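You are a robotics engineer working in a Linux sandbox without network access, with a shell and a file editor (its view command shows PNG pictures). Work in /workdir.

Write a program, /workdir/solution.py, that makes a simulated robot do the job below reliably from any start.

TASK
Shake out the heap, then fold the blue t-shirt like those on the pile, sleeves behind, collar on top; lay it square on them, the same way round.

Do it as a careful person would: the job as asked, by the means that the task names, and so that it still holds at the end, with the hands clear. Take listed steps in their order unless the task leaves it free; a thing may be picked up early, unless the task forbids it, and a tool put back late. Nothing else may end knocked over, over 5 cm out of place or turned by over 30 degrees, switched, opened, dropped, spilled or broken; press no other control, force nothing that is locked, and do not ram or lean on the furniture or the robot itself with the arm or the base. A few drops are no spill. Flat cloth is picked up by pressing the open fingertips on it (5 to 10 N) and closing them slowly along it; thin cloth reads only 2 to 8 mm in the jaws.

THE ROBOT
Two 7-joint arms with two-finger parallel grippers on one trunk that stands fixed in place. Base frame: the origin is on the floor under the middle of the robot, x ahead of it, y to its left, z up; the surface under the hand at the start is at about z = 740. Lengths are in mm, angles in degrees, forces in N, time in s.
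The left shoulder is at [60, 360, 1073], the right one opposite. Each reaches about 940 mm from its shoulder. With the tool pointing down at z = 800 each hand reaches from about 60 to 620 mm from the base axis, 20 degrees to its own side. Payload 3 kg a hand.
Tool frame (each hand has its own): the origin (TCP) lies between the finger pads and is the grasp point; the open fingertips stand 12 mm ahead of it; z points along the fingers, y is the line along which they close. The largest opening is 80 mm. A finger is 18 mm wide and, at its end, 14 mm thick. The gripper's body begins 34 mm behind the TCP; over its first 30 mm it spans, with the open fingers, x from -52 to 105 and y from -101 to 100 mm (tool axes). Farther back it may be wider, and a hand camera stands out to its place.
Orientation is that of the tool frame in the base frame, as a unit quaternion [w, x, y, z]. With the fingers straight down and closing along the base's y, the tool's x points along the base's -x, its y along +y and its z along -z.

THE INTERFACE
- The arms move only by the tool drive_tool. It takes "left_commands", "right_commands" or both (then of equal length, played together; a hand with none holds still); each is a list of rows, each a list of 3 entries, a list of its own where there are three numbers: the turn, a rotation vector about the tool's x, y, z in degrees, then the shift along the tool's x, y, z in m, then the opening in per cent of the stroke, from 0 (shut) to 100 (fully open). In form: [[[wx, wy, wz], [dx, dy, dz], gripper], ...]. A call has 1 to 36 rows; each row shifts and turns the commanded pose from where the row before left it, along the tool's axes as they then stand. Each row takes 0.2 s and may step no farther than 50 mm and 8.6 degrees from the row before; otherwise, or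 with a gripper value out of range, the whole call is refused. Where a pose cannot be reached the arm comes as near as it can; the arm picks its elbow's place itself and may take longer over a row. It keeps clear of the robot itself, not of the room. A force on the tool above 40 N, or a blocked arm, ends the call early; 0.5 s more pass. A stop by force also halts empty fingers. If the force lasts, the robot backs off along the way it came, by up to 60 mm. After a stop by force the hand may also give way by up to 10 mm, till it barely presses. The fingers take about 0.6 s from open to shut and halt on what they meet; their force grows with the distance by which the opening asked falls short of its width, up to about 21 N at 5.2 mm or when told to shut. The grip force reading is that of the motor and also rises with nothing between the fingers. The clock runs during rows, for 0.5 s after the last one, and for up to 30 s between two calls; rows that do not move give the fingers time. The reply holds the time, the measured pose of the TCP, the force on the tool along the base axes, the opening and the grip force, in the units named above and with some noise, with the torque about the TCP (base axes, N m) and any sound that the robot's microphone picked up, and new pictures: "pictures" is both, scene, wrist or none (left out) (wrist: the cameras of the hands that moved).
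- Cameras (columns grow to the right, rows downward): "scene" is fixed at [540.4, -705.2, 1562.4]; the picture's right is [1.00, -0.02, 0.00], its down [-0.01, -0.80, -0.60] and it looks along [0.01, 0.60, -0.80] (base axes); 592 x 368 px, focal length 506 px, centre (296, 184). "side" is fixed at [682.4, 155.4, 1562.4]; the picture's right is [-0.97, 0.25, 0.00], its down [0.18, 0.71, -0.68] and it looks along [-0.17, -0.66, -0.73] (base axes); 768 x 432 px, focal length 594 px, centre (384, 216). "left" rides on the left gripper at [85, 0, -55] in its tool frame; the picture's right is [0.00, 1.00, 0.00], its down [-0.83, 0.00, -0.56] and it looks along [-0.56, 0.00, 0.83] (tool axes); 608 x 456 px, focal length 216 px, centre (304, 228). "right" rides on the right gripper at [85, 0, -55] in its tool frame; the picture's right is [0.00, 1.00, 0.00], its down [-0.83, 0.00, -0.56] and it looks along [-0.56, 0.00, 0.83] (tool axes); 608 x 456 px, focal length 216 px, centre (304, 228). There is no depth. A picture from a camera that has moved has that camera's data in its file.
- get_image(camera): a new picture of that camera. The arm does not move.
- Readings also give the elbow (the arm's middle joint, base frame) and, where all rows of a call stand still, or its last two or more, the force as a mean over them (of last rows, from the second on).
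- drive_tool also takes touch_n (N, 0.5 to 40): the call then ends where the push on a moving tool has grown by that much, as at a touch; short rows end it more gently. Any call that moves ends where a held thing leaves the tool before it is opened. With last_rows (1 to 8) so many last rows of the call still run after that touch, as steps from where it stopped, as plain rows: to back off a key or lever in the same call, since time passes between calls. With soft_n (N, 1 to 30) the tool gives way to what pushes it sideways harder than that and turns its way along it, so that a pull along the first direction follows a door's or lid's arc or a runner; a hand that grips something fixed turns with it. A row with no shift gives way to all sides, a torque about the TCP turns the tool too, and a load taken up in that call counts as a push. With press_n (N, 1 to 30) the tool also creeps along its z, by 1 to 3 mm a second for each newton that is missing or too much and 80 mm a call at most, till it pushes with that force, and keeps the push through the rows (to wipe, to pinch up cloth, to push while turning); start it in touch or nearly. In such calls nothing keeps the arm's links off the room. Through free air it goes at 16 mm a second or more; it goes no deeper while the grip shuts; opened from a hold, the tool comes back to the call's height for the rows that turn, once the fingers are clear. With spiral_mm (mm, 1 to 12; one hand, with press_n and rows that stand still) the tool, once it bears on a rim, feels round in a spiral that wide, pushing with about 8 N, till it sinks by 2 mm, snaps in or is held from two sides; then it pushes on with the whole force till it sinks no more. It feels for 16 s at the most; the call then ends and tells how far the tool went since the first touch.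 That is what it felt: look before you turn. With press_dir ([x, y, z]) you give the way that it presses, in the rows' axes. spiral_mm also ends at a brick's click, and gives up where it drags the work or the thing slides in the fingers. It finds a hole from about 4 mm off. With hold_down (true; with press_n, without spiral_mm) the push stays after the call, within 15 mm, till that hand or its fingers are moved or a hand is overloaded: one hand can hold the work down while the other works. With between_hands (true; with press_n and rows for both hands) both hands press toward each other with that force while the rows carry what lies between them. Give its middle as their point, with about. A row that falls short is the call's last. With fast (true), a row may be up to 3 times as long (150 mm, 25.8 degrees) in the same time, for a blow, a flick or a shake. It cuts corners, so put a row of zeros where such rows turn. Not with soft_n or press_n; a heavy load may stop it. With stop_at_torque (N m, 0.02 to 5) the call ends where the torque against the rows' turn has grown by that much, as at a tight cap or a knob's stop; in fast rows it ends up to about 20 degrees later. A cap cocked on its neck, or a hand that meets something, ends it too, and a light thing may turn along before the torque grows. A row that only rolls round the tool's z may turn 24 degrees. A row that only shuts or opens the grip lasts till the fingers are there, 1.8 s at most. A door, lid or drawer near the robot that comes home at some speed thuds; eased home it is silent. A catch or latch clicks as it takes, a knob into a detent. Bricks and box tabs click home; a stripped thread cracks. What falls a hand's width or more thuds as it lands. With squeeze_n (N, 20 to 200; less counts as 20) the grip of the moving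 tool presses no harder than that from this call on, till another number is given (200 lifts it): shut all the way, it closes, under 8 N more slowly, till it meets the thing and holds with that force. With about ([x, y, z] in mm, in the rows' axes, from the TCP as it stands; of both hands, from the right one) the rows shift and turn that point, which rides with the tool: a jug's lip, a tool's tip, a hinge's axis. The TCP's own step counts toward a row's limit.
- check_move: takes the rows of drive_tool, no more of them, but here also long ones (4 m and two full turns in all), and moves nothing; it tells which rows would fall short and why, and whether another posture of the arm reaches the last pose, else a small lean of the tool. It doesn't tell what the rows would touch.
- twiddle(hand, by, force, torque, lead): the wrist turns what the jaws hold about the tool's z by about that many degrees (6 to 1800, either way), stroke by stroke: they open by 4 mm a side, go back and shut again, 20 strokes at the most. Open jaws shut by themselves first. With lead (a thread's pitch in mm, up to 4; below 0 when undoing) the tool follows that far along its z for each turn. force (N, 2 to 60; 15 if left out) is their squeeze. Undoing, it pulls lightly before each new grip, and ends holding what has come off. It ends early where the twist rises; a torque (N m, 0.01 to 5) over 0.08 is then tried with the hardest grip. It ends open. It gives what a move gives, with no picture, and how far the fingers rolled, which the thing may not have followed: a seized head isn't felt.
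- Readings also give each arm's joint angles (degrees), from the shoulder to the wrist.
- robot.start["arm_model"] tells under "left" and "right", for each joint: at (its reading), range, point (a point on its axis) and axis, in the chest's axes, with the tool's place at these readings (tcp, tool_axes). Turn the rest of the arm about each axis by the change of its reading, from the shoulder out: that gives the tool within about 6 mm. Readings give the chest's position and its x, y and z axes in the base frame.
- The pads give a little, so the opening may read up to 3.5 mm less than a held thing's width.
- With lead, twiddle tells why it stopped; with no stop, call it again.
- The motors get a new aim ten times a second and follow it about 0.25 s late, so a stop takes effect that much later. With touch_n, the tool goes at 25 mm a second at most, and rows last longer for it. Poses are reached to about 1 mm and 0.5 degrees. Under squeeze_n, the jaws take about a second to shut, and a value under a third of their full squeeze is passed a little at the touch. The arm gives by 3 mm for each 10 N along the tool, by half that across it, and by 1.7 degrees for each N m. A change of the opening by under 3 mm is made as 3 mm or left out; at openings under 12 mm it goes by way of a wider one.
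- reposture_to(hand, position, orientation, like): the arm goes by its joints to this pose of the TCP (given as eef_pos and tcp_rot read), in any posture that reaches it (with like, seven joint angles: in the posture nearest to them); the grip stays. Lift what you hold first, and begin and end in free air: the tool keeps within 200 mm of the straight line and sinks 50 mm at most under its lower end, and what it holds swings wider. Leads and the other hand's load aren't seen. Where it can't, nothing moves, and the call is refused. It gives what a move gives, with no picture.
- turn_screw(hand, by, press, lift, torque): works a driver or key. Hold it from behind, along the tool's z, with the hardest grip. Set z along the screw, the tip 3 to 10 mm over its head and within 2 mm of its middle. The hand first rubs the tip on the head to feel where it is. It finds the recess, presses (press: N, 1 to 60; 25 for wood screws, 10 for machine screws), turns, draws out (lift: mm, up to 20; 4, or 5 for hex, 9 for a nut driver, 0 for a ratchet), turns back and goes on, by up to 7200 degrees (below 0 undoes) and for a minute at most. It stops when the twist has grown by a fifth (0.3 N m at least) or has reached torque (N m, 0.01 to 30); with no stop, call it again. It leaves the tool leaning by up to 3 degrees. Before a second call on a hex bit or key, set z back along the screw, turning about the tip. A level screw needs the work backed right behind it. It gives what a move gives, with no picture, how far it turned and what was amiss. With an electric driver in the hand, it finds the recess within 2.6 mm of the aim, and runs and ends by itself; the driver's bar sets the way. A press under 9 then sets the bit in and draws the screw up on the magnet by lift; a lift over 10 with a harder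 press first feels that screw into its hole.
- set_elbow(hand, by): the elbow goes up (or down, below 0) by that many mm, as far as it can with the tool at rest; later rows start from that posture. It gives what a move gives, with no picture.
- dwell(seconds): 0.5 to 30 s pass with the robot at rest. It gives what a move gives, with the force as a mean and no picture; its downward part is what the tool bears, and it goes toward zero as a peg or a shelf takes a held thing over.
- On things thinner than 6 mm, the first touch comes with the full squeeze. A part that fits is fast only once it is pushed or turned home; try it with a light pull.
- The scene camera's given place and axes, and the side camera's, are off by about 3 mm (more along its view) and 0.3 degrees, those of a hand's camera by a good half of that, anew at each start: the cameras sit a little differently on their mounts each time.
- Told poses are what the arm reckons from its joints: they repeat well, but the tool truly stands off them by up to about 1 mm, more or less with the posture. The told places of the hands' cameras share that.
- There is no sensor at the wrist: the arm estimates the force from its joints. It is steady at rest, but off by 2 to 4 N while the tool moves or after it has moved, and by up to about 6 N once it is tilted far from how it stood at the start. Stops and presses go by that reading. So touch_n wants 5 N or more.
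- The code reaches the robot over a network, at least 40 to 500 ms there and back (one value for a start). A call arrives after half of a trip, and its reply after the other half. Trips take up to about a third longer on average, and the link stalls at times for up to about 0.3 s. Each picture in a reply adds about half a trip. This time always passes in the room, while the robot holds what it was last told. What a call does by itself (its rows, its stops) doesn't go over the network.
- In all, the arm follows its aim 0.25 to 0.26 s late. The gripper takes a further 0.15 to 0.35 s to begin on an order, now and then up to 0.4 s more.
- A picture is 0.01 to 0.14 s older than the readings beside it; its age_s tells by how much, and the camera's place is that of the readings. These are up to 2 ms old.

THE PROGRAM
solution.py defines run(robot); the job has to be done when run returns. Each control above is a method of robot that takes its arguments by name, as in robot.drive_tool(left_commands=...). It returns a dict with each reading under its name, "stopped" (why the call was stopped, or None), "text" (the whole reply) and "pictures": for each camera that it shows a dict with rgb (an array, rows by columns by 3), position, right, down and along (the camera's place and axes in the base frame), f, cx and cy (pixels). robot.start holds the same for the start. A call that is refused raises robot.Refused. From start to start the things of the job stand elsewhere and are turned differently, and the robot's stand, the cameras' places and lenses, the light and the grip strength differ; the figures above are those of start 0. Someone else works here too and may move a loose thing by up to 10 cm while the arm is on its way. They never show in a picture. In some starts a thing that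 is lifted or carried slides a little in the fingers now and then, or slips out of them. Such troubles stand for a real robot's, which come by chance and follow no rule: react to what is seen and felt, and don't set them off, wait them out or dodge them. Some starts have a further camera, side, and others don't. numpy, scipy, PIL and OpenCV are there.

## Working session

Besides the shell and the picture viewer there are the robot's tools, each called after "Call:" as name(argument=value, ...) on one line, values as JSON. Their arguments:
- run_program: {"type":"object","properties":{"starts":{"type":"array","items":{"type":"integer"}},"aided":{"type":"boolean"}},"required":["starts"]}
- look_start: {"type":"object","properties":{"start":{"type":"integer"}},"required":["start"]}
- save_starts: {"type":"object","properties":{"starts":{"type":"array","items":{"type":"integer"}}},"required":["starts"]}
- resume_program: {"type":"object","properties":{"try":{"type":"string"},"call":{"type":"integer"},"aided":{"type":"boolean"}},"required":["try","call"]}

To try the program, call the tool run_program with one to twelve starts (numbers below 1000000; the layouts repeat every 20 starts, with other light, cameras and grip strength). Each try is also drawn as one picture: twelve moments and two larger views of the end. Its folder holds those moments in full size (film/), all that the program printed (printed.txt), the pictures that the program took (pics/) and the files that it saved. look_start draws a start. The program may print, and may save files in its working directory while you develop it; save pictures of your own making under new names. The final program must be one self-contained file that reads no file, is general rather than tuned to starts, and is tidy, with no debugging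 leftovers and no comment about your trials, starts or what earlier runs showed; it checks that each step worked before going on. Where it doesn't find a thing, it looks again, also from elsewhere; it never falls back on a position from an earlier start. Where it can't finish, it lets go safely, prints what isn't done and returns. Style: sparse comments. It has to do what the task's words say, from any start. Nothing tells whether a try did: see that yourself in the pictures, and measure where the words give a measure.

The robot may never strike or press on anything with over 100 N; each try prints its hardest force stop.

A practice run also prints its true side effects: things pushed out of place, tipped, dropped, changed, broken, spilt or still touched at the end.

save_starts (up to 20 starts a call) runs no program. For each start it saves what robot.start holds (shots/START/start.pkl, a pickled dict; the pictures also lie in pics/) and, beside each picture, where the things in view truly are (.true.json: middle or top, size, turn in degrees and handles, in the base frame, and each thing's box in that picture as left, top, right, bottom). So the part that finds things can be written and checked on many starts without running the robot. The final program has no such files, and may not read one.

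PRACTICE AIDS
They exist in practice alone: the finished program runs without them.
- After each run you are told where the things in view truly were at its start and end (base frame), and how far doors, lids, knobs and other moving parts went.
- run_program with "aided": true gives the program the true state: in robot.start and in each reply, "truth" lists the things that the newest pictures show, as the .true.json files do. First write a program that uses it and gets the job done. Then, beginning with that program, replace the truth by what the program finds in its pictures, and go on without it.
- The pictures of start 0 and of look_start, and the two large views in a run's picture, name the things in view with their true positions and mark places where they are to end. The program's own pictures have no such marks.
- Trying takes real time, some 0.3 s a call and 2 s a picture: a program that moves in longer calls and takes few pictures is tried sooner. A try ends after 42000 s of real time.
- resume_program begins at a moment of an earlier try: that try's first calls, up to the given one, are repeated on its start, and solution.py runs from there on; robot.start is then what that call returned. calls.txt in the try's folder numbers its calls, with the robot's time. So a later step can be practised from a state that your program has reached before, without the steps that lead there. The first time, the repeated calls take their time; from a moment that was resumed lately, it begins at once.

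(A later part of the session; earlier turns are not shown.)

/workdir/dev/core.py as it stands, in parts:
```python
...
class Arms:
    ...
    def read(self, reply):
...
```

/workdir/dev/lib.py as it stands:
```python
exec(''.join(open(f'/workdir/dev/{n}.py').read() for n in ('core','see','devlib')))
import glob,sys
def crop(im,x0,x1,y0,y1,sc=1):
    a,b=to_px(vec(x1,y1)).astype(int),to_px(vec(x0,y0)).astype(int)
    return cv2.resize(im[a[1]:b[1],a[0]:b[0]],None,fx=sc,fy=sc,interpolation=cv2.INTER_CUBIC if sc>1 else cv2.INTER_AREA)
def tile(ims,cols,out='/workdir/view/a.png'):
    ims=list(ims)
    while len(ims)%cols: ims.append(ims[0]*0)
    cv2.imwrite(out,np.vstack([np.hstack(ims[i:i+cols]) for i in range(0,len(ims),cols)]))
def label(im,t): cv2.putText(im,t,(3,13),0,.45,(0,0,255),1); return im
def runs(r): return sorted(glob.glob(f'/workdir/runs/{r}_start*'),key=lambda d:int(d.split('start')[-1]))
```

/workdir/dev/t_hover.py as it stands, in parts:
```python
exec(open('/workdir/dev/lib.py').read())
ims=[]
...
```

```bash
cd /workdir; for d in runs/006_start*; do echo "== $d"; grep -v '^  #' $d/log.txt | cut -c1-140 | tr '\n' ';' | sed 's/shift /s/g' | cut -c1-1900; echo; done
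```

```text
== runs/006_start20
pile [599.3, 96.4] -9.4 216.1 175.5 1.7;flat 141.2 [685.5, -303.4] 147.8 32960.0;layout 75.0 [606.3, -369.5, 4.0, 6.3, -0.1] False False;s3.299999952316284;s1.7999999523162842;flat 61.9 [546.8, -308.2] -82.1 94284.0;layout 12.7 [622.8, -301.8, 2.3, 3.9, 53.9] False True;s3.0;s6.400000095367432;flat 60.6 [556.9, -373.9] -36.3 86496.0;layout 26.0 [526.1, -450.5, 2.5, 1.8, 50.3] False False;s1.7999999523162842;MISHAP the cloth is not in the jaws;pile [599.6, 96.6] -9.2 216.6 175.6 2.0;flat 60.3 [556.2, -373.3] -35.9 86828.0;layout 25.7 [526.2, -450.7, 2.5, 1.9, 50.3] False False;s1.0;s3.0;flat 64.4 [543.0, -303.7] 85.5 96656.0;layout 6.1 [613.6, -309.6, 0.9, 5.4, 56.3] False True;s5.0;s3.0;flat 51.4 [513.9, -298.4] 89.1 103712.0;layout 10.8 [577.8, -289.9, 4.7, 1.6, 92.8] True True;s5.0;s5.0;print 0.0;print 0.0;TIME UP;

== runs/006_start21
pile [609.7, 90.3] 2.8 213.7 174.3 1.4;flat 142.2 [676.5, -302.4] 147.1 32432.0;layout 75.8 [599.1, -367.4, 4.0, 0.0, 0.0] False False;s3.0;s4.599999904632568;flat 62.8 [547.7, -303.6] -81.0 92848.0;layout 14.0 [624.8, -295.7, 2.3, 3.9, 50.5] False False;s1.0;s3.0;flat 102.7 [602.3, -269.5] -65.1 58568.0;layout 27.9 [726.6, -280.5, 2.0, 4.2, -8.2] False False;s3.0;s3.4000000953674316;flat 72.1 [550.9, -284.3] -176.7 79808.0;layout 26.7 [644.7, -274.4, 2.4, 3.9, 42.6] False False;s1.0;s4.599999904632568;flat 78.1 [578.9, -274.6] -95.7 80332.0;layout 12.6 [668.4, -279.1, 2.1, 4.1, 30.7] False True;s1.0;s5.0;flat 52.0 [521.6, -271.9] -86.9 101344.0;layout 11.4 [587.4, -281.6, 4.8, 1.6, 90.9] True True;TIME UP;

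== runs/006_start22
pile [580.4, 100.3] 7.9 218.7 177.8 1.5;flat 144.5 [681.6, -274.4] -124.5 31008.0;layout 77.0 [724.5, -223.7, 2.4, 4.7, 10.3] False False;s6.199999809265137;s1.0;flat 46.4 [551.3, -311.1] -177.4 109244.0;layout 4.1 [596.7, -310.1, 4.8, 1.5, 93.1] True True;s1.0;s3.4000000953674316;print 0.0;print 0.0;flat 6.4 [514.6, -219.5] 0.8 140496.0;print 0.0;fold 1 194.1 147.1;s1.0;fold 1 -70.3 223.4;s1.0;fold -1 193.7 -136.1;s3.0;fold -1 -57.7 -209.0;s1.7999999523162842;strip [525.9, -218.9] 1.1 433.8 193.7 8.5;s13.800000190734863;MISHAP the shirt has moved;

== runs/006_start23
pile [580.0, 163.6] 2.5 212.3 171.1 2.2;flat 146.7 [675.7, -221.2] -122.7 29828.0;layout 79.8 [575.3, -313.3, 3.9, 6.3, -0.0] False False;s3.0;s3.4000000953674316;flat 46.2 [542.9, -281.7] -178.2 107888.0;layout 4.9 [588.6, -281.4, 4.8, 1.5, 93.7] True True;s1.0;s3.0;print 0.0;print 0.0;flat 8.8 [511.3, -193.0] 0.8 144004.0;print 0.0;fold 1 204.4 143.3;s3.0;fold 1 -80.2 218.9;s1.0;fold -1 209.2 -130.5;s3.0;fold -1 -66.4 -211.7;s3.0;strip [520.3, -189.1] 0.3 440.2 189.7 19.1;s5.0;s5.0;MISHAP a hand fell short of its aim;

== runs/006_start24
pile [594.0, 130.3] 5.9 215.3 173.8 2.1;flat 138.7 [686.2, -300.5] -153.8 32980.0;layout 70.8 [640.7, -398.6, 1.3, 3.1, 0.1] False False;s7.699999809265137;s4.599999904632568;flat 40.1 [543.3, -268.8] -174.4 110828.0;layout 10.2 [584.2, -267.5, 4.8, 1.5, 104.4] True True;s7.599999904632568;s4.599999904632568;print 0.0;print 0.0;flat 15.7 [512.5, -188.0] -0.2 129596.0;layout 12.4 [507.9, -184.6, 1.6, 0.9, 194.4] True True;s8.5;s7.0;     TEXT ['stops so far: 1, the hardest at 40 N', 'stopped in row 5 (left hand): the force on the tool passed its limit at 40 N (the readin;MISHAP the move was stopped: stopped in row 5 (left hand): the force on the tool passed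 its limit at 40 N (the readings are from after the s;     TEXT ['stops so far: 1, the hardest at 40 N'];pile [594.2, 129.9] 5.9 215.0 173.1 1.7;     TEXT ['stops so far: 1, the hardest at 40 N'];flat 15.5 [512.9, -187.9] -0.4 129768.0;layout 12.3 [508.3, -184.5, 1.6, 0.9, 193.8] False False;     TEXT ['stops so far: 1, the hardest at 40 N'];s1.7999999523162842;     TEXT ['stops so far: 1, the hardest at 40 N'];     TEXT ['stops so far: 1, the hardest at 40 N'];     TEXT ['stops so far: 1, the hardest at 40 N'];     TEXT ['stops so far: 1, the hardest at 40 N'];     TEXT ['stops so far: 1, the hardest at 40 N'];     TEXT ['stops so far: 1, the hardest at 40 N'];     TEXT ['stops so far: 1, the hardest at 40 N'];     TEXT ['stops so far: 1, the hardest at 40 N'];s3.0;     TEXT ['stops so far: 1, the hardest at 40 N'];     TEXT ['stops so far: 1, the hardest at 40 N'];     TEXT ['stops so far: 1, the hardest at 40 N'];     TEXT ['stops so far: 1, the hardest at 40 N'];     TEXT ['stops so far: 1, the hardest at 40 N'];     TEXT ['stops so far: 1, the hardest at 40 N'];     TEXT ['stops so far: 1, the hardest at 40 N'];     TEXT ['stops so far: 1, the hardest at 40 N'];flat 68.1 [558.8, -256.6] -91.3 91064.0;layout 5.1 [

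== runs/006_start25
pile [592.9, 89.3] 9.5 214.0 173.9 1.9;flat 139.1 [684.0, -300.5] 147.9 34052.0;layout 73.5 [604.3, -366.3, 4.0, 0.0, -0.0] False False;s1.7999999523162842;s3.0;flat 83.5 [603.2, -251.3] 64.3 72996.0;layout 22.9 [724.6, -266.5, 1.7, 4.4, -8.8] False False;s3.0;s1.0;flat 68.5 [554.7, -320.6] 83.0 92836.0;layout 5.5 [629.5, -325.9, 0.8, 5.4, 49.3] False True;s7.0;s1.0;flat 49.4 [519.9, -314.0] 91.5 104948.0;layout 10.9 [580.8, -301.2, 4.7, 1.6, 93.6] True True;s1.0;s5.0;print 1788.0;MISHAP the shirt is not in view;

== runs/006_start26
pile [590.2, 115.9] -9.2 214.9 174.0 1.5;flat 148.5 [633.9, -309.3] 37.2 26780.0;layout 82.3 [722.9, -208.8, 4.2, 3.1, 0.0] False False;s4.599999904632568;s3.0;flat 48.2 [564.4, -269.9] -177.6 104028.0;layout 6.8 [612.8, -269.4, 4.8, 1.5, 89.9] True True;s3.0;s3.0;print 0.0;print 0.0;flat 11.5 [509.1, -190.5] -1.8 135824.0;print 0.0;fold 1 186.6 145.5;s3.4000000953674316;fold 1 -72.3 213.0;s5.400000095367432;fold -1 196.1 -127.4;s3.0;fold -1 -72.6 -193.3;s3.0;strip [514.6, -187.2] -0.4 417.9 206.0 36.5;s9.0;s1.0;neck -142.9 -3.3 -208.9;pack [486.6, -198.6] 4.0 219.5 224.7 14.9;s1.0;s3.0;TIME UP;

== runs/006_start27
pile [584.2, 181.4] 6.1 214.9 173.1 2.8;flat 148.5 [633.9, -256.7] 36.4 27020.0;layout 82.7 [718.7, -154.4, 4.3, 3.1, 0.0] False False;s3.4000000953674316;s3.0;flat 51.2 [564.8, -257.8] -175.8 100464.0;layout 7.8 [617.5, -257.8, 4.7, 1.6, 83.3] True True;s3.4000000953674316;s3.0;print 0.0;print 0.0;flat 15.9 [512.6, -185.5] 0.3 129960.0;layout 11.9 [508.5, -180.1, 1.6, 0.9, 190.8] True True;s7.0;s5.0;print 0.0;print 0.0;flat 15.2 [526.7, -194.7] -1.1 132032.0;layout 10.0 [526.7, -202.6, 1.6, 3.3, 169.8] True True;s5.0;s5.0;print 0.0;print 0.0;flat 11.6 [518.8, -199.4] 0.4 136536.0;print 0.0;fold 1 188.8 146.2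;s3.0;fold 1 -66.0 210.9;s1.7999999523162842;fold -1 201.7 -129.9;s3.0;fold -1 -73.3 -177.4;s1.0;strip [528.5, -191.0] -0.6 421.6 185.8 50.2;s7.0;s3.0;neck -150.9 4.0 -210.8;TIME UP;

== runs/006_start28
pile [621.8, 81.7] 8.6 212.9 172.0 1.4;flat 138.6 [689.3, -307.2] -153.8 33056.0;layout 70.7 [644.4, -406.1, 1.3, 3.1, 0.0] False False;s3.0;s3.4000000953674316;flat 42.6 [551.3, -305.6] -177.1 109264.0;layout 8.7 [594.5, -302.8, 4.8, 1.5, 99.2] True True;s1.0;s6.199999809265137;print 0.0;print 0.0;flat 10.7 [517.6, -233.2] -0.4 135424.0;print 0.0;fold 1 -85.3 201.8;s3.0;fold 1 160.7 136.4;s3.4000000953674316;fold -1 -111.8 -212.4;s3.0;fold -1 157.1 -125.1;s1.0;strip [517.1, -235.5] -0.4 417.4 167.1 6.4;s3.0;s3.0;neck -155.4 7.8 -208.7;pack [475.7, -219.3] 4.1 217.2 186.5 4.3;s5.099999904632568;s3.0;TIME UP;

== runs/006_start31
pile [594.1, 78.8] 12.9 214.9 175.1 1.0;flat 139.2 [680.2, -300.8] 147.4 34004.0;layout 73.7 [594.0, -364.1, 4.0, 6.3, -0.1] False False;s1.0;s3.4000000953674316;flat 56.6 [532.5, -321.6] 95.7 95332.0;layout 10.5 [596.5, -306.6, 4.8, 1.5, 80.2] True True;s3.0;s3.0;print 1684.0;MISHAP the shirt is not in view;pile [595.4, 77.8] 12.9 215.7 173.2 2.1;MISHAP the shirt is not in view;pile [595.2, 78.1] 12.5 215.4 172.8 2.4;MISHAP the shirt is not in view;

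== runs/006_start36
pile [590.5, 105.5] 30.9 213.7 173.5 3.5;flat 138.3 [689.2, -307.0] -154.5 33252.0;layout 70.2 [640.6, -404.4, 1.3, 3.1, 0.0] False False;s3.0;s3.4000000953674316;flat 66.3 [555.5, -318.9] -77.0 88420.0;layout 16.9 [635.3, -307.6, 2.4, 4.0, 52.3] False False;s1.0;s1.7999999523162842;flat 63.6 [558.3, -312.1] -89.1 95216.0;layout 4.1 [631.0, -307.0, 2.2, 4.0, 54.2] False True;s1.0;s9.0;flat 47.7 [518.4, -294.6] -88.0 107804.0;layout 11.5 [579.6, -303.9, 4.8, 1.6, 97.3] True True;s1.0;s1.0;print 2024.0;MISHAP the shirt is not in view;

== runs/006_start39
pile [607.7, 211.2] -9.9 212.2 173.1 4.0;flat 136.1 [684.8, -195.5] 153.6 35664.0;layout 73.9 [588.7, -248.9, 1.6, 2.3, 10.2] False False;s1.7999999523162842;s3.4000000953674316;flat 53.4 [538.9, -281.3] -87.0 101084.0;layout 7.7 [602.2, -285.3, 4.8, 1.5, 81.4] True True;s3.200000047683716;s3.4000000953674316;print 1876.0;s9.0;s3.0;print 0.0;print 0.0;flat 13.2 [515.1, -207.3] 2.7 138408.0;layout 7.1 [515.7, -216.1, 1.7, 3.3, 172.7] True True;s5.0;s9.0;print 0.0;print 0.0;flat 13.1 [521.7, -217.0] 1.9 138020.0;layout 7.5 [521.9, -223.3, 1.6, 3.0, 198.4] True False;s5.0;s7.0;print 0.0;print 0.0;flat 12.7 [516.7, -207.0] 3.8 140116.0;layout 7.1 [516.3, -212.8, 1.7, 3.0, 197.2] True False;s5.0;s7.400000095367432;print 0.0;print 0.0;flat 12.5 [517.9, -204.4] 2.5 139932.0;layout 7.0 [517.7, -211.7, 1.7, 3.3, 174.9] True False;s5.0;s7.400000095367432;TIME UP;
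```

```bash
cd /workdir; cat > dev/snaps.py <<'E'
"""snaps.py RUN [starts] [-k pattern] : one row per start with its m*.png"""
exec(open('/workdir/dev/lib.py').read())
a=sys.argv[1:]; pat=''; sc=.5; box=(200,780,-620,120); cols=0
if '-k' in a: i=a.index('-k'); pat=a[i+1]; del a[i:i+2]
if '-s' in a: i=a.index('-s'); sc=float(a[i+1]); del a[i:i+2]
if '-c' in a: i=a.index('-c'); cols=int(a[i+1]); del a[i:i+2]
if '-b' in a: i=a.index('-b'); box=eval(a[i+1]); del a[i:i+2]
import re
rows=[]
for d in runs(a[0]):
    n=d.split('start')[-1]
    if a[1:] and n not in a[1:]: continue
    rows.append([label(crop(cv2.imread(f),*box,sc),n+' '+os.path.basename(f)[1:-4]) for f in sorted(glob.glob(d+'/m*.png')) if re.search(pat,os.path.basename(f))])
rows=[r for r in rows if r]
if cols: tile([i for r in rows for i in r],cols)
else:
    n=max(map(len,rows)); tile([i for r in rows for i in r+[r[0]*0]*(n-len(r))],n)
E
python3 dev/snaps.py 006 20 21 22 23 24 25 -s .45 -c 11
```

```text
(no output)
```

View /workdir/view/a.png

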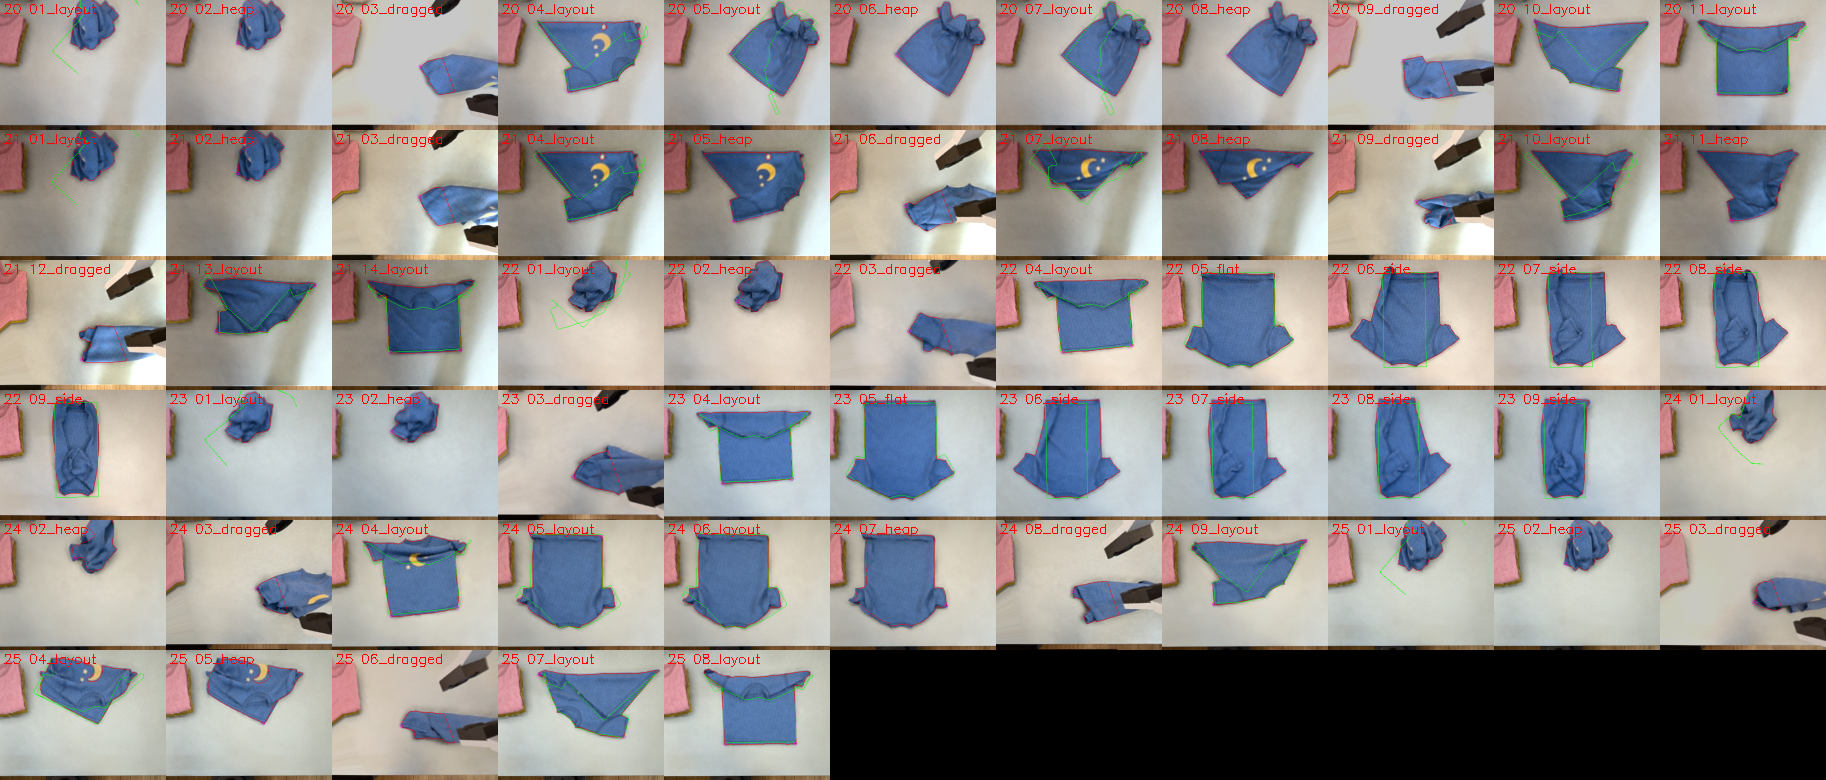

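```bash
cd /workdir; python3 dev/snaps.py 006 22 23 26 27 28 -k 'flat|side|half' -s .9 -b '(250,770,-500,60)'
```

```text
(no output)
```

View /workdir/view/a.png

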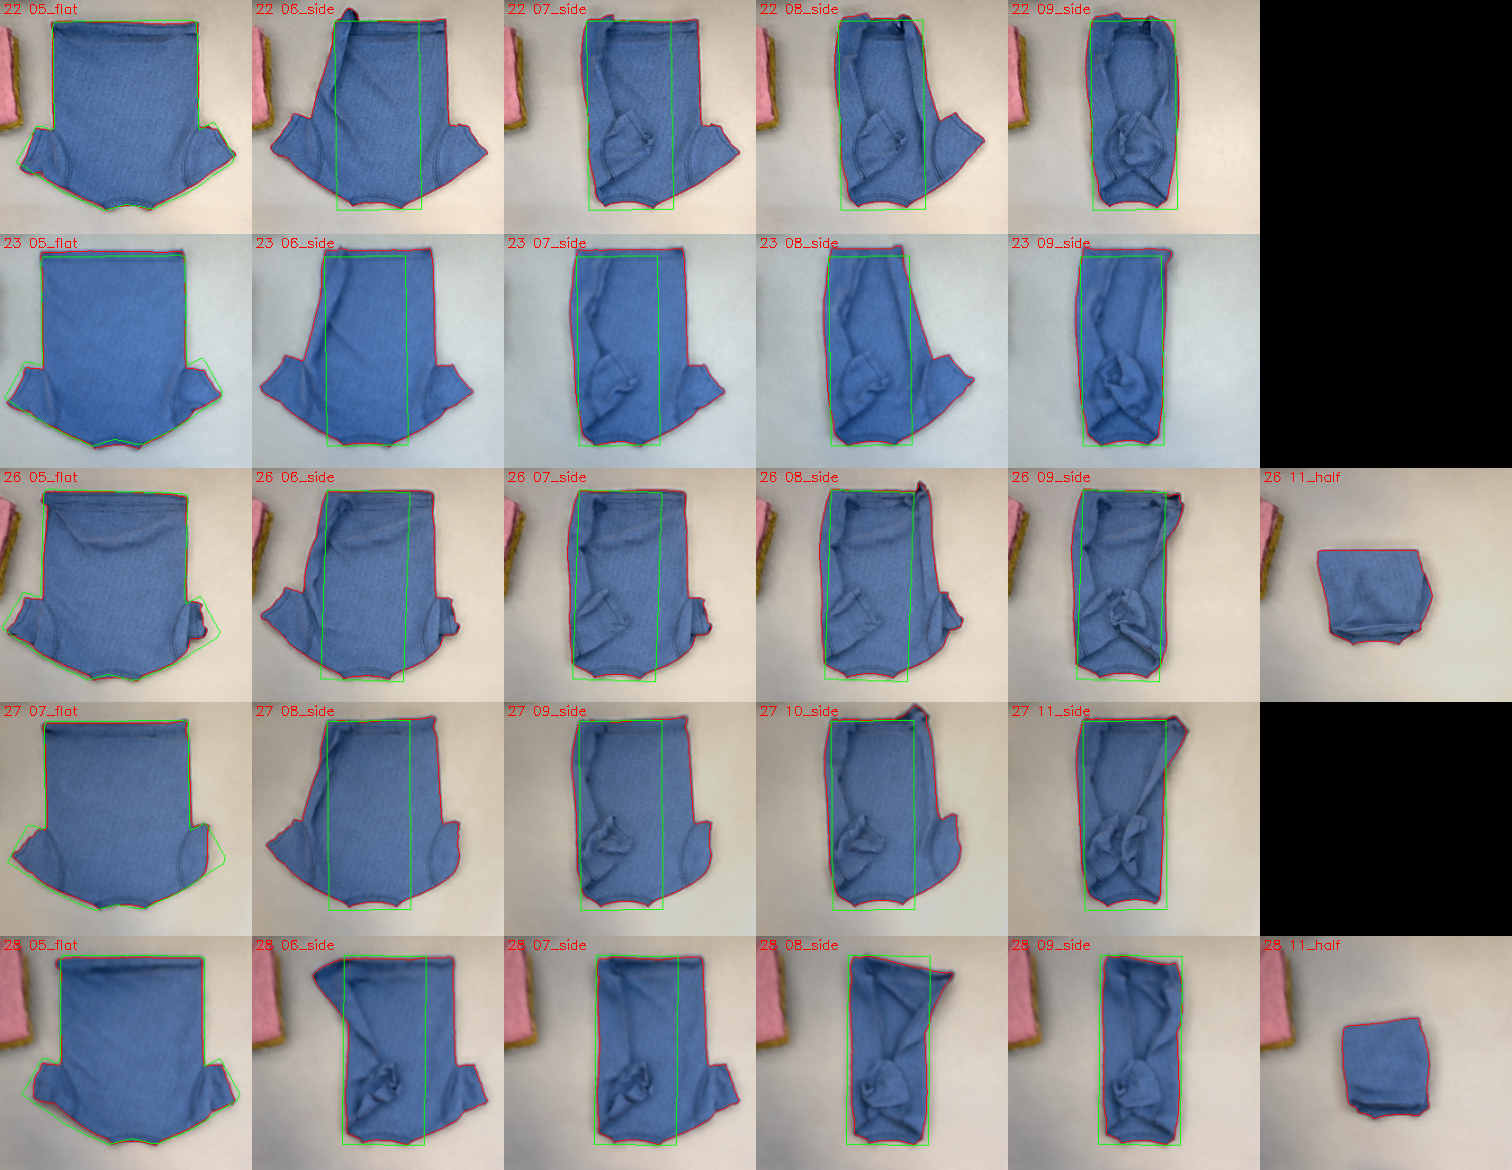

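```bash
cd /workdir; cut -c1-215 runs/006_start28/log.txt | sed -n '1,200p' | grep -v '^shift' | sed 's/err //g; s/, /,/g' | tail -75
```

```text
  #   truth [[[668,-79,761],[703,-369,752],[393,-453,747],[424,-244,748]],[315,-234,743],778]
  #35 [119.4 real 1531] n=10 r [431,-252,878,0,0,0] [0,1,1] gap 28.2 j3 26 F [1,1,2]  
  #   truth [[[668,-79,761],[703,-369,752],[393,-453,747],[429,-246,759]],[315,-234,743],775]
  #36 [122.3 real 1534] n=10 l [430,280,1120,-50,8,-10] [0,0,0] gap 36.3 j3 -3 F [0,0,-2] | r [401,-300,1179,0,0,0] [1,0,-1] gap 28.2 j3 13 F [0,0,1]  
fold 1 160.7 136.4
  #37 [126.4 real 1536] n=14 r [678,-97,855,0,0,0] [-2,1,0] gap 28.2 j3 21 F [0,0,2]  
  #38 [128.5 real 1541] n=5 r [680,-98,761,-1,0,0] [1,0,1] gap 28.2 j3 18 F [-1,1,2]  
  #   truth [[[667,-84,745],[703,-369,752],[393,-453,747],[429,-246,759]],[315,-234,743],774]
  #39 [130.0 real 1553] n=3 r [680,-98,756,0,0,0] [-1,0,-4] gap 28.2 j3 18 F [1,0,3] {'press_n': 7} 
  #   truth [[[667,-85,744],[703,-369,752],[393,-453,747],[430,-246,759]],[315,-234,743],775]
  #40 [133.5 real 1582] n=5 r [680,-98,756,-1,0,0] [0,0,0] gap 2.6 j3 18 F [0,0,3]  
  #   truth [[[667,-98,744],[703,-362,752],[394,-453,748],[431,-247,758]],[315,-234,743],775]
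  #41 [135.8 real 1602] n=7 r [678,-188,768,-1,0,0] [0,1,0] gap 2.6 j3 17 F [0,2,2]  
  #   truth [[[665,-187,755],[704,-363,752],[394,-453,748],[431,-248,758]],[315,-234,743],788]
  #42 [139.1 real 1626] n=10 r [678,-189,877,-1,0,0] [0,-1,0] gap 27.7 j3 22 F [1,-1,0]  
  #   truth [[[669,-199,765],[704,-363,752],[394,-453,748],[431,-248,758]],[315,-234,743],781]
  #43 [142.6 real 1629] n=13 l [430,280,1120,-50,8,-10] [0,0,0] gap 36.3 j3 -3 F [1,0,-1] | r [400,-300,1181,0,0,0] [0,0,1] gap 27.7 j3 16 F [1,1,-2]  
fold -1 -111.8 -212.4
  #44 [146.2 real 1631] n=11 r [404,-445,856,0,0,0] [0,0,1] gap 27.7 j3 9 F [-2,2,0]  
  #45 [148.3 real 1635] n=5 r [405,-446,759,-1,0,0] [0,-1,-1] gap 27.7 j3 -0 F [1,0,0]  
  #   truth [[[669,-199,765],[704,-363,752],[392,-452,747],[431,-248,758]],[315,-234,743],781]
  #46 [149.8 real 1647] n=3 r [405,-446,755,-1,0,0] [0,0,-4] gap 27.7 j3 -1 F [0,0,9] {'press_n': 7} 
  #   truth [[[669,-199,765],[704,-363,752],[391,-452,742],[431,-248,758]],[315,-235,743],781]
  #47 [152.4 real 1671] n=5 r [405,-446,755,-1,0,0] [0,0,0] gap 2.6 j3 0 F [-1,2,8]  
  #   truth [[[669,-199,765],[704,-364,752],[388,-446,741],[431,-248,758]],[315,-235,744],781]
  #48 [156.1 real 1707] n=14 r [406,-202,766,0,0,0] [0,0,-2] gap 2.6 j3 11 F [0,-1,4]  
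  #   truth [[[669,-200,765],[669,-355,767],[390,-202,752],[428,-241,751]],[315,-234,742],784]
  #49 [159.4 real 1741] n=10 r [406,-202,875,0,0,0] [0,0,-1] gap 27.7 j3 34 F [0,1,0]  
  #   truth [[[669,-200,764],[669,-359,763],[408,-193,780],[429,-248,753]],[314,-240,742],780]
  #50 [162.3 real 1743] n=10 l [430,280,1120,-50,8,-10] [0,0,0] gap 36.3 j3 -3 F [2,0,0] | r [400,-300,1180,0,0,0] [0,0,0] gap 27.7 j3 15 F [0,1,0]  
fold -1 157.1 -125.1
  #51 [166.3 real 1746] n=13 r [673,-361,855,-1,0,0] [-1,-2,0] gap 27.7 j3 13 F [0,0,0]  
  #52 [168.4 real 1752] n=5 r [675,-360,761,-1,0,0] [1,0,1] gap 27.7 j3 11 F [1,-1,2]  
  #   truth [[[669,-200,764],[670,-361,750],[408,-193,780],[430,-248,753]],[314,-240,742],780]
  #53 [169.9 real 1764] n=3 r [675,-359,757,-1,0,0] [0,0,-4] gap 27.7 j3 11 F [0,2,3] {'press_n': 7} 
  #   truth [[[669,-200,764],[670,-360,748],[409,-193,780],[430,-248,753]],[314,-240,742],780]
  #54 [172.6 real 1789] n=5 r [674,-359,757,-1,0,0] [0,0,0] gap 3.5 j3 11 F [1,2,4]  
  #   truth [[[669,-204,764],[671,-360,753],[409,-193,780],[430,-248,753]],[314,-240,742],780]
  #55 [174.7 real 1808] n=6 r [674,-291,767,-1,0,0] [0,0,-1] gap 3.3 j3 11 F [1,1,2]  
  #   truth [[[670,-204,764],[671,-292,763],[408,-193,780],[429,-248,753]],[314,-240,742],780]
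  #56 [178.0 real 1827] n=10 r [674,-291,877,0,0,0] [0,0,0] gap 28.4 j3 15 F [0,1,-1]  
  #   truth [[[670,-204,765],[674,-284,772],[408,-193,780],[429,-248,753]],[314,-240,742],780]
  #57 [181.2 real 1829] n=12 l [430,280,1120,-50,8,-10] [0,0,0] gap 36.3 j3 -3 F [1,1,0] | r [400,-299,1181,0,0,0] [0,1,1] gap 28.4 j3 14 F [0,0,0]  
strip [517.1,-235.5] -0.4 417.4 167.1 6.4
  #58 [186.4 real 1832] n=16 l [712,-159,861,-90,9,-12] [0,0,1] gap 32.1 j3 8 F [-1,0,0] | r [711,-314,859,89,0,0] [0,1,-1] gap 32.3 j3 11 F [0,3,1]  
  #59 [188.7 real 1837] n=5 l [713,-159,765,-91,0,-30] [1,0,0] gap 32.1 j3 23 F [2,1,2] | r [711,-314,766,90,0,0] [0,0,1] gap 32.3 j3 9 F [0,2,0]  
  #   truth [[[670,-203,764],[674,-283,771],[408,-193,780],[429,-248,753]],[314,-240,742],781]
  #60 [190.2 real 1851] n=3 l [712,-162,761,-91,0,-30] [-1,-2,-4] gap 32.1 j3 23 F [2,1,1] | r [711,-315,759,90,0,0] [0,0,-6] gap 32.3 j3 9 F [0,1,2] {'press_n': 7} 
  #   truth [[[670,-205,765],[676,-286,771],[408,-193,780],[429,-248,753]],[314,-240,742],780]
  #61 [192.5 real 1872] n=5 l [712,-161,762,-91,0,-30] [0,0,0] gap 2.4 j3 23 F [2,1,1] | r [711,-315,760,90,0,0] [0,0,1] gap 1.5 j3 9 F [-1,2,3]  
  #   truth [[[676,-212,765],[681,-282,771],[409,-193,780],[430,-248,753]],[315,-240,742],780]
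  #62 [196.1 real 1904] n=11 l [663,-161,964,-91,3,-3] [1,-1,0] gap 2.4 j3 20 F [0,-1,1] | r [662,-313,963,90,0,0] [0,0,-1] gap 1.5 j3 14 F [1,1,-1]  
  #   truth [[[642,-211,919],[638,-259,910],[463,-184,781],[489,-237,752]],[374,-239,742],957]
neck -155.4 7.8 -208.7
  #63 [200.1 real 1938] n=13 l [398,-149,778,-90,0,0] [0,1,0] gap 2.4 j3 19 F [0,0,2] | r [398,-304,778,90,0,0] [1,-1,0] gap 1.5 j3 5 F [0,1,1]  
  #   truth [[[419,-207,758],[425,-274,751],[447,-186,761],[485,-235,753]],[373,-239,742],793]
  #64 [203.4 real 1970] n=10 l [398,-150,887,-90,0,0] [0,-1,-1] gap 32.3 j3 25 F [1,0,-1] | r [398,-304,888,90,0,0] [0,0,0] gap 31.7 j3 20 F [-1,2,1]  
  #   truth [[[421,-206,760],[425,-274,752],[449,-187,762],[486,-235,753]],[373,-239,742],789]
  #65 [207.3 real 1972] n=15 l [429,280,1120,-50,8,-10] [-1,0,0] gap 32.3 j3 0 F [1,0,0] | r [400,-299,1179,0,0,0] [0,1,-1] gap 31.7 j3 26 F [0,1,-1]  
pack [475.7,-219.3] 4.1 217.2 186.5 4.3
  #66 [211.8 real 1975] n=15 l [400,-146,866,-86,0,0] [2,1,-1] gap 44.4 j3 26 F [0,-1,1] | r [408,-301,868,94,0,0] [-1,1,1] gap 43.6 j3 19 F [0,0,2]  
  #67 [214.2 real 1982] n=5 l [398,-146,772,-86,0,0] [0,1,0] gap 44.4 j3 21 F [2,0,1] | r [410,-302,772,94,0,0] [1,0,0] gap 43.6 j3 7 F [0,2,1]  
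  #   truth [[[420,-206,760],[425,-274,750],[448,-186,760],[485,-235,753]],[373,-239,742],790]
  #68 [215.7 real 1998] n=3 l [398,-146,767,-86,0,0] [0,0,-6] gap 44.4 j3 20 F [1,-1,1] | r [410,-303,768,94,0,0] [0,0,-5] gap 43.6 j3 6 F [0,1,2] {'press_n': 7} 
  #   truth [[[420,-206,759],[425,-274,748],[448,-186,760],[485,-235,753]],[373,-239,743],790]
  #69 [222.3 real 2074] n=5 l [398,-146,767,-86,0,0] [0,0,1] gap 3.3 j3 20 F [1,-1,1] | r [410,-302,768,94,0,0] [0,0,1] gap 2.9 j3 5 F [0,0,1]  
  #   truth [[[414,-208,758],[418,-273,748],[443,-187,761],[480,-236,753]],[367,-239,742],788]
  #70 [227.7 real 2140] n=22 l [443,133,1005,-82,0,0] [0,-1,0] gap 3.3 j3 20 F [0,-1,-1] | r [466,-22,1005,99,0,0] [-1,0,0] gap 2.6 j3 39 F [0,0,1]  
  #   truth [[[431,75,952],[422,5,959],[403,-6,769],[467,-10,754]],[407,-106,742],1013]
  #71 [232.2 real 2235] n=15 l [681,170,813,-82,0,0] [-1,0,-1] gap 3.3 j3 12 F [1,0,2] | r [705,14,813,99,0,0] [0,-1,-1] gap 2.6 j3 26 F [-1,-1,1]  
  #   truth [[[642,120,809],[667,50,785],[428,45,770],[483,8,752]],[384,-47,743],829]
  #72 [236.1 real 2312] n=10 l [681,171,924,-82,0,0] [0,1,1] gap 43.3 j3 15 F [0,1,0] | r [705,15,924,99,0,0] [0,1,1] gap 44.0 j3 28 F [0,1,0]  
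  #   truth [[[630,120,818],[665,50,785],[428,45,770],[483,8,752]],[384,-47,743],825]
  #73 [240.2 real 2315] n=16 l [602,81,1080,0,0,0] [0,0,0] gap 43.3 j3 10 F [2,2,0] | r [403,-301,1182,0,0,0] [3,-1,2] gap 44.0 j3 17 F [1,1,0]  
TIME UP
```

```bash
cd /workdir; ls runs/006_start22/film runs/006_start22/pics | head -60; python3 - <<'E'
import cv2,glob,numpy as np
ims=[]
for s in (22,27):
    f=sorted(glob.glob(f'/workdir/runs/006_start{s}/film/*'))
    im=cv2.imread(f'/workdir/runs/006_start{s}/film.png'); print(im.shape,len(f))
E
```

```text
runs/006_start22/film:
00_0s.png
01_10s.png
02_29s.png
03_41s.png
04_54s.png
05_74s.png
06_86s.png
07_108s.png
08_121s.png
09_135s.png
10_166s.png
11_177s.png

runs/006_start22/pics:
000_left.json
000_left.png
000_right.json
000_right.png
000_scene.json
000_scene.png
000_side.json
000_side.png
001_left.json
001_left.png
001_right.json
001_right.png
002_left.json
002_left.png
002_right.json
002_right.png
004_right.json
004_right.png
015_left.json
015_left.png
016_left.json
016_left.png
028_left.json
028_left.png
028_right.json
028_right.png
029_left.json
029_left.png
029_right.json
029_right.png
038_left.json
038_left.png
038_right.json
038_right.png
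042_left.json
042_left.png
042_right.json
042_right.png
044_right.json
044_right.png
052_left.json
052_left.png
052_right.json
052_right.png
054_right.json
(1000, 1280, 3) 12
(1000, 1280, 3) 12
```

View /workdir/runs/006_start27/film.png

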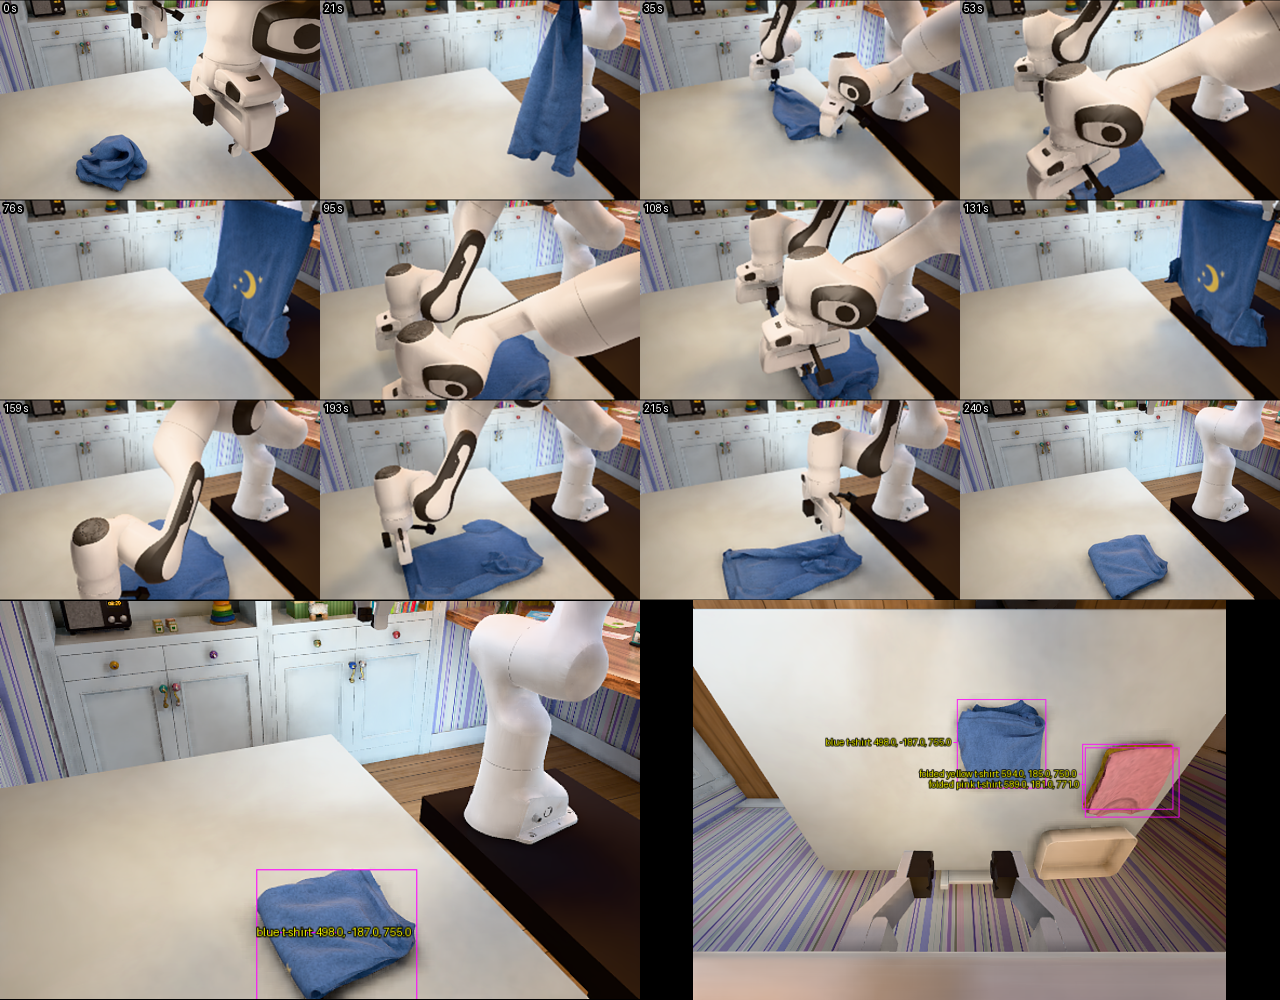

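```bash
cd /workdir; f(){ grep -v -E '^shift|TEXT..stops so far: 1, the hardest at 40 N..$' runs/006_start$1/log.txt | sed 's/err //g; s/, /,/g; s/ real [0-9]*//; s/ j3 -\?[0-9]*//g' | cut -c1-${4:-190} | sed -n "$2,$3p"; echo; }; f 20 6 48;  f 25 20 32; grep -B4 -A1 'TEXT.*stopped' runs/006_start24/log.txt | cut -c1-420;  tail -4 runs/006_start23/log.txt | cut -c1-250
```

```text
layout 75.0 [606.3,-369.5,4.0,6.3,-0.1] False False
  #3 [10.7] n=12 r [596,-215,855,-63,0,0] [-1,1,0] gap 40.0 F [1,-2,3]  
  #4 [12.7] n=5 r [596,-216,760,-63,0,0] [0,0,0] gap 40.0 F [1,-1,0]  
  #   truth [[[574,-295,741],[646,-286,741],[702,-389,741],[599,-214,741]],[737,-313,745],840]
  #5 [14.1] n=3 r [597,-216,757,-63,0,0] [0,0,-3] gap 40.2 F [-1,-2,8] {'press_n': 7} 
  #   truth [[[574,-295,741],[646,-286,741],[702,-389,741],[599,-214,741]],[737,-313,745],839]
  #6 [17.6] n=5 r [596,-216,757,-63,0,0] [0,0,0] gap 4.2 F [1,-2,8]  
  #   truth [[[574,-294,741],[646,-286,741],[702,-389,741],[599,-210,742]],[737,-313,745],839]
  #7 [23.2] n=24 r [412,-71,1268,90,0,0] [2,-1,-2] gap 3.4 F [1,-3,0]  
  #   truth [[[354,-61,996],[468,-32,839],[421,-52,863],[408,-78,1251]],[340,-43,1068],1270]
  #8 [25.6] n=8 r [412,-72,1268,90,0,0] [1,0,0] gap 3.4 F [1,-1,0] {'fast': True} 
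  #   truth [[[359,-60,995],[473,-48,837],[423,-61,861],[409,-79,1251]],[345,-32,1065],1270]
  #9 [30.7] n=22 r [450,-691,774,90,0,0] [0,-1,0] gap 3.2 F [2,0,1]  
  #   truth [[[411,-471,741],[484,-268,745],[440,-327,741],[450,-698,753]],[425,-507,745],782]
  #10 [34.0] n=12 l [418,-120,1019,-70,0,0] [-2,0,-1] gap 80.0 F [0,-2,0]  
  #11 [37.3] n=9 l [482,-285,855,-103,0,0] [1,0,0] gap 35.2 F [1,0,1]  
  #12 [39.2] n=5 l [481,-286,760,-103,0,0] [0,0,0] gap 35.2 F [-1,0,0]  
  #   truth [[[411,-471,741],[484,-268,742],[440,-327,741],[450,-698,753]],[425,-507,745],782]
  #13 [40.6] n=3 l [481,-287,755,-103,0,0] [0,-1,-5] gap 35.2 F [-1,-1,5] {'press_n': 7} 
  #14 [43.2] n=5 l [481,-287,755,-103,0,0] [1,0,0] gap 2.4 F [0,-1,5]  
  #   truth [[[411,-471,741],[493,-275,745],[441,-327,741],[450,-698,753]],[425,-507,745],782]
  #15 [46.6] n=13 l [302,-69,1127,-98,0,0] [2,2,-3] gap 2.4 F [-1,0,0] | r [301,-486,1130,94,0,0] [1,0,0] gap 3.2 F [1,0,2]  
  #   truth [[[313,-294,911],[312,-56,1117],[292,-216,817],[307,-495,1110]],[275,-445,921],1134]
  #16 [48.9] n=8 l [302,-69,1127,-98,0,0] [0,0,0] gap 2.4 F [0,0,-1] | r [302,-485,1131,94,0,0] [0,1,1] gap 3.2 F [1,0,0] {'fast': True} 
  #   truth [[[318,-294,911],[312,-57,1117],[296,-215,816],[307,-494,1111]],[274,-443,921],1135]
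  #17 [52.9] n=16 l [669,-70,764,-98,0,0] [-1,0,0] gap 2.4 F [0,0,0] | r [670,-484,764,95,0,0] [0,2,0] gap 3.2 F [0,0,1]  
  #   truth [[[484,-280,742],[679,-57,753],[367,-204,746],[666,-494,745]],[463,-441,742],776]
  #18 [56.0] n=10 l [670,-70,874,-98,0,0] [1,0,0] gap 36.4 F [3,-1,-2] | r [670,-484,873,95,0,0] [0,0,-1] gap 36.2 F [1,1,2]  
  #   truth [[[484,-280,742],[679,-56,747],[367,-204,746],[652,-497,749]],[462,-440,742],781]
  #19 [59.9] n=15 l [428,280,1119,-50,8,-10] [-2,0,-1] gap 36.4 F [1,-1,-2] | r [399,-299,1180,0,0,0] [-1,1,0] gap 36.2 F [1,-2,2]  
flat 61.9 [546.8,-308.2] -82.1 94284.0
layout 12.7 [622.8,-301.8,2.3,3.9,53.9] False True
  #20 [65.8] n=19 l [390,-203,855,-55,0,0] [1,0,0] gap 40.4 F [0,1,1] | r [592,-494,855,125,0,0] [0,-2,0] gap 40.2 F [1,-3,3]  
  #21 [68.0] n=5 l [389,-203,760,-55,0,0] [1,0,0] gap 40.4 F [0,0,1] | r [592,-492,760,125,0,0] [-1,0,0] gap 40.4 F [0,0,2]  
  #   truth [[[484,-280,742],[679,-56,747],[365,-204,741],[651,-496,750]],[461,-440,742],773]
  #22 [69.3] n=3 l [390,-203,755,-55,0,0] [0,0,-4] gap 40.4 F [0,0,5] | r [592,-492,758,125,0,0] [0,0,-2] gap 40.2 F [0,0,5] {'press_n': 7} 
  #23 [73.3] n=5 l [390,-203,755,-55,0,0] [0,0,0] gap 4.0 F [0,1,6] | r [592,-492,758,125,0,0] [0,0,0] gap 5.0 F [2,1,5]  
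  #   truth [[[484,-280,742],[675,-57,747],[378,-194,741],[638,-507,752]],[472,-441,742],772]
  #24 [76.7] n=13 l [298,-73,1128,-90,0,0] [-2,-2,-2] gap 4.0 F [2,-11,-2] | r [301,-496,1129,90,0,0] [1,5,-1] gap 5.0 F [2,8,1]  
  #   truth [[[288,-418,786],[327,-141,817],[292,-62,1109],[279,-479,1055]],[275,-351,1085],1132]
  #25 [79.0] n=8 l [298,-73,1128,-90,0,0] [0,0,-1] gap 4.0 F [1,-10,-2] | r [300,-496,1129,90,0,0] [-1,0,0] gap 5.0 F [2,7,2] {'fast': True} 
  #   truth [[[308,-423,784],[327,-140,816],[292,-62,1109],[282,-477,1051]],[274,-351,1085],1132]
  #26 [83.0] n=16 l [671,-74,768,-90,0,0] [1,-3,4] gap 4.0 F [-1,-12,0] | r [672,-501,767,90,0,0] [2,0,3] gap 5.0 F [0,11,2]  

  #10 [34.1] n=12 l [420,-120,1020,-70,0,0] [0,0,0] gap 80.0 F [-2,1,-2]  
  #   truth [[[369,-462,753],[498,-337,742],[406,-308,748],[448,-690,767]],[404,-467,757],787]
  #11 [37.5] n=9 l [418,-311,855,-71,0,0] [-1,0,0] gap 35.4 F [-1,1,-2]  
  #12 [39.5] n=5 l [419,-311,760,-70,0,0] [1,0,0] gap 35.4 F [-2,0,-2]  
  #   truth [[[369,-462,753],[498,-337,742],[403,-307,742],[448,-690,767]],[404,-467,757],787]
  #13 [40.9] n=3 l [420,-312,754,-70,0,-1] [0,-1,-6] gap 35.3 F [-4,1,6] {'press_n': 7} 
  #   truth [[[369,-462,753],[498,-337,741],[403,-307,741],[448,-690,768]],[404,-467,757],786]
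  #14 [47.5] n=5 l [421,-312,754,-70,0,0] [1,0,0] gap 7.5 F [-1,2,6]  
  #   truth [[[369,-462,752],[495,-336,742],[414,-304,741],[448,-690,768]],[404,-467,756],786]
  #15 [50.9] n=13 l [300,-76,1127,-74,0,0] [0,1,-3] gap 3.7 F [1,0,-4] | r [302,-464,1129,86,0,0] [2,3,-1] gap 3.6 F [-1,3,-2]  
  #   truth [[[309,-316,879],[322,-57,1021],[295,-66,1114],[302,-463,1121]],[250,-285,985],1129]
  #16 [53.3] n=8 l [300,-77,1126,-74,0,0] [1,-1,0] gap 3.7 F [-2,-1,-4] | r [302,-463,1129,86,0,0] [1,0,0] gap 3.5 F [-3,2,-2] {'fast': True} 
  #   truth [[[319,-317,877],[325,-57,1021],[296,-67,1113],[302,-462,1121]],[251,-285,984],1129]

  #30 [92.9 real 1253] n=14 l [707, -39, 854, -93, 0, 0] err [-1, 1, -1] gap 33.0 j3 10 F [0, 0, 0] | r [690, -323, 853, 87, 0, 0] err [-2, 1, -2] gap 32.9 j3 5 F [-2, 0, 1]  
shift 8.5
shift 7.0
  #31 [94.8 real 1264] n=5 l [707, -40, 766, -93, 0, 0] err [0, 0, 6] gap 33.0 j3 10 F [1, 2, 0] | r [693, -323, 766, 87, 0, 0] err [0, 0, 6] gap 32.9 j3 4 F [-1, -2, -2]  stopped in row 5 (left hand): the force on the tool passed its limit at 40 N (the readings are from after the stop); the commanded pose is now the measured one
     TEXT ['stops so far: 1, the hardest at 40 N', 'stopped in row 5 (left hand): the force on the tool passed its limit at 40 N (the readings are from after the stop); the commanded pose is now the measured one']
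MISHAP the move was stopped: stopped in row 5 (left hand): the force on the tool passed its limit at 40 N (the readings are from after the stop); the commanded pose is now the measured one
  #   truth [[[723, -181, 756], [727, -296, 757], [444, -175, 754], [438, -218, 760]], [314, -200, 742], 784]
  #62 [191.9 real 1761] n=10 l [704, -110, 888, -90, 3, -1] err [28, 1, -76] gap 4.7 j3 64 F [2, 0, 0] | r [700, -265, 907, 90, 0, 0] err [23, 1, -57] gap 1.4 j3 -27 F [1, -1, 0]  
  #   truth [[[715, -168, 853], [714, -273, 877], [472, -166, 754], [469, -209, 760]], [343, -203, 742], 896]
MISHAP a hand fell short of its aim
```

```bash
cd /workdir; python3 - <<'E'
exec(open('/workdir/dev/lib.py').read())
ims=[]
for d in runs('006'):
    for f in sorted(glob.glob(d+'/m*dragged.png')):
        n=int(os.path.basename(f)[1:3]); g=glob.glob(d+f'/m{n+1:02d}*')
        ims.append(np.hstack([label(crop(cv2.imread(f),300,620,-480,-130,.9),d[-2:]+' %d'%n),cv2.resize(crop(cv2.imread(g[0]),300,760,-600,40),(200,144))]))
tile(ims,4)
E
```

```text
(no output)
```

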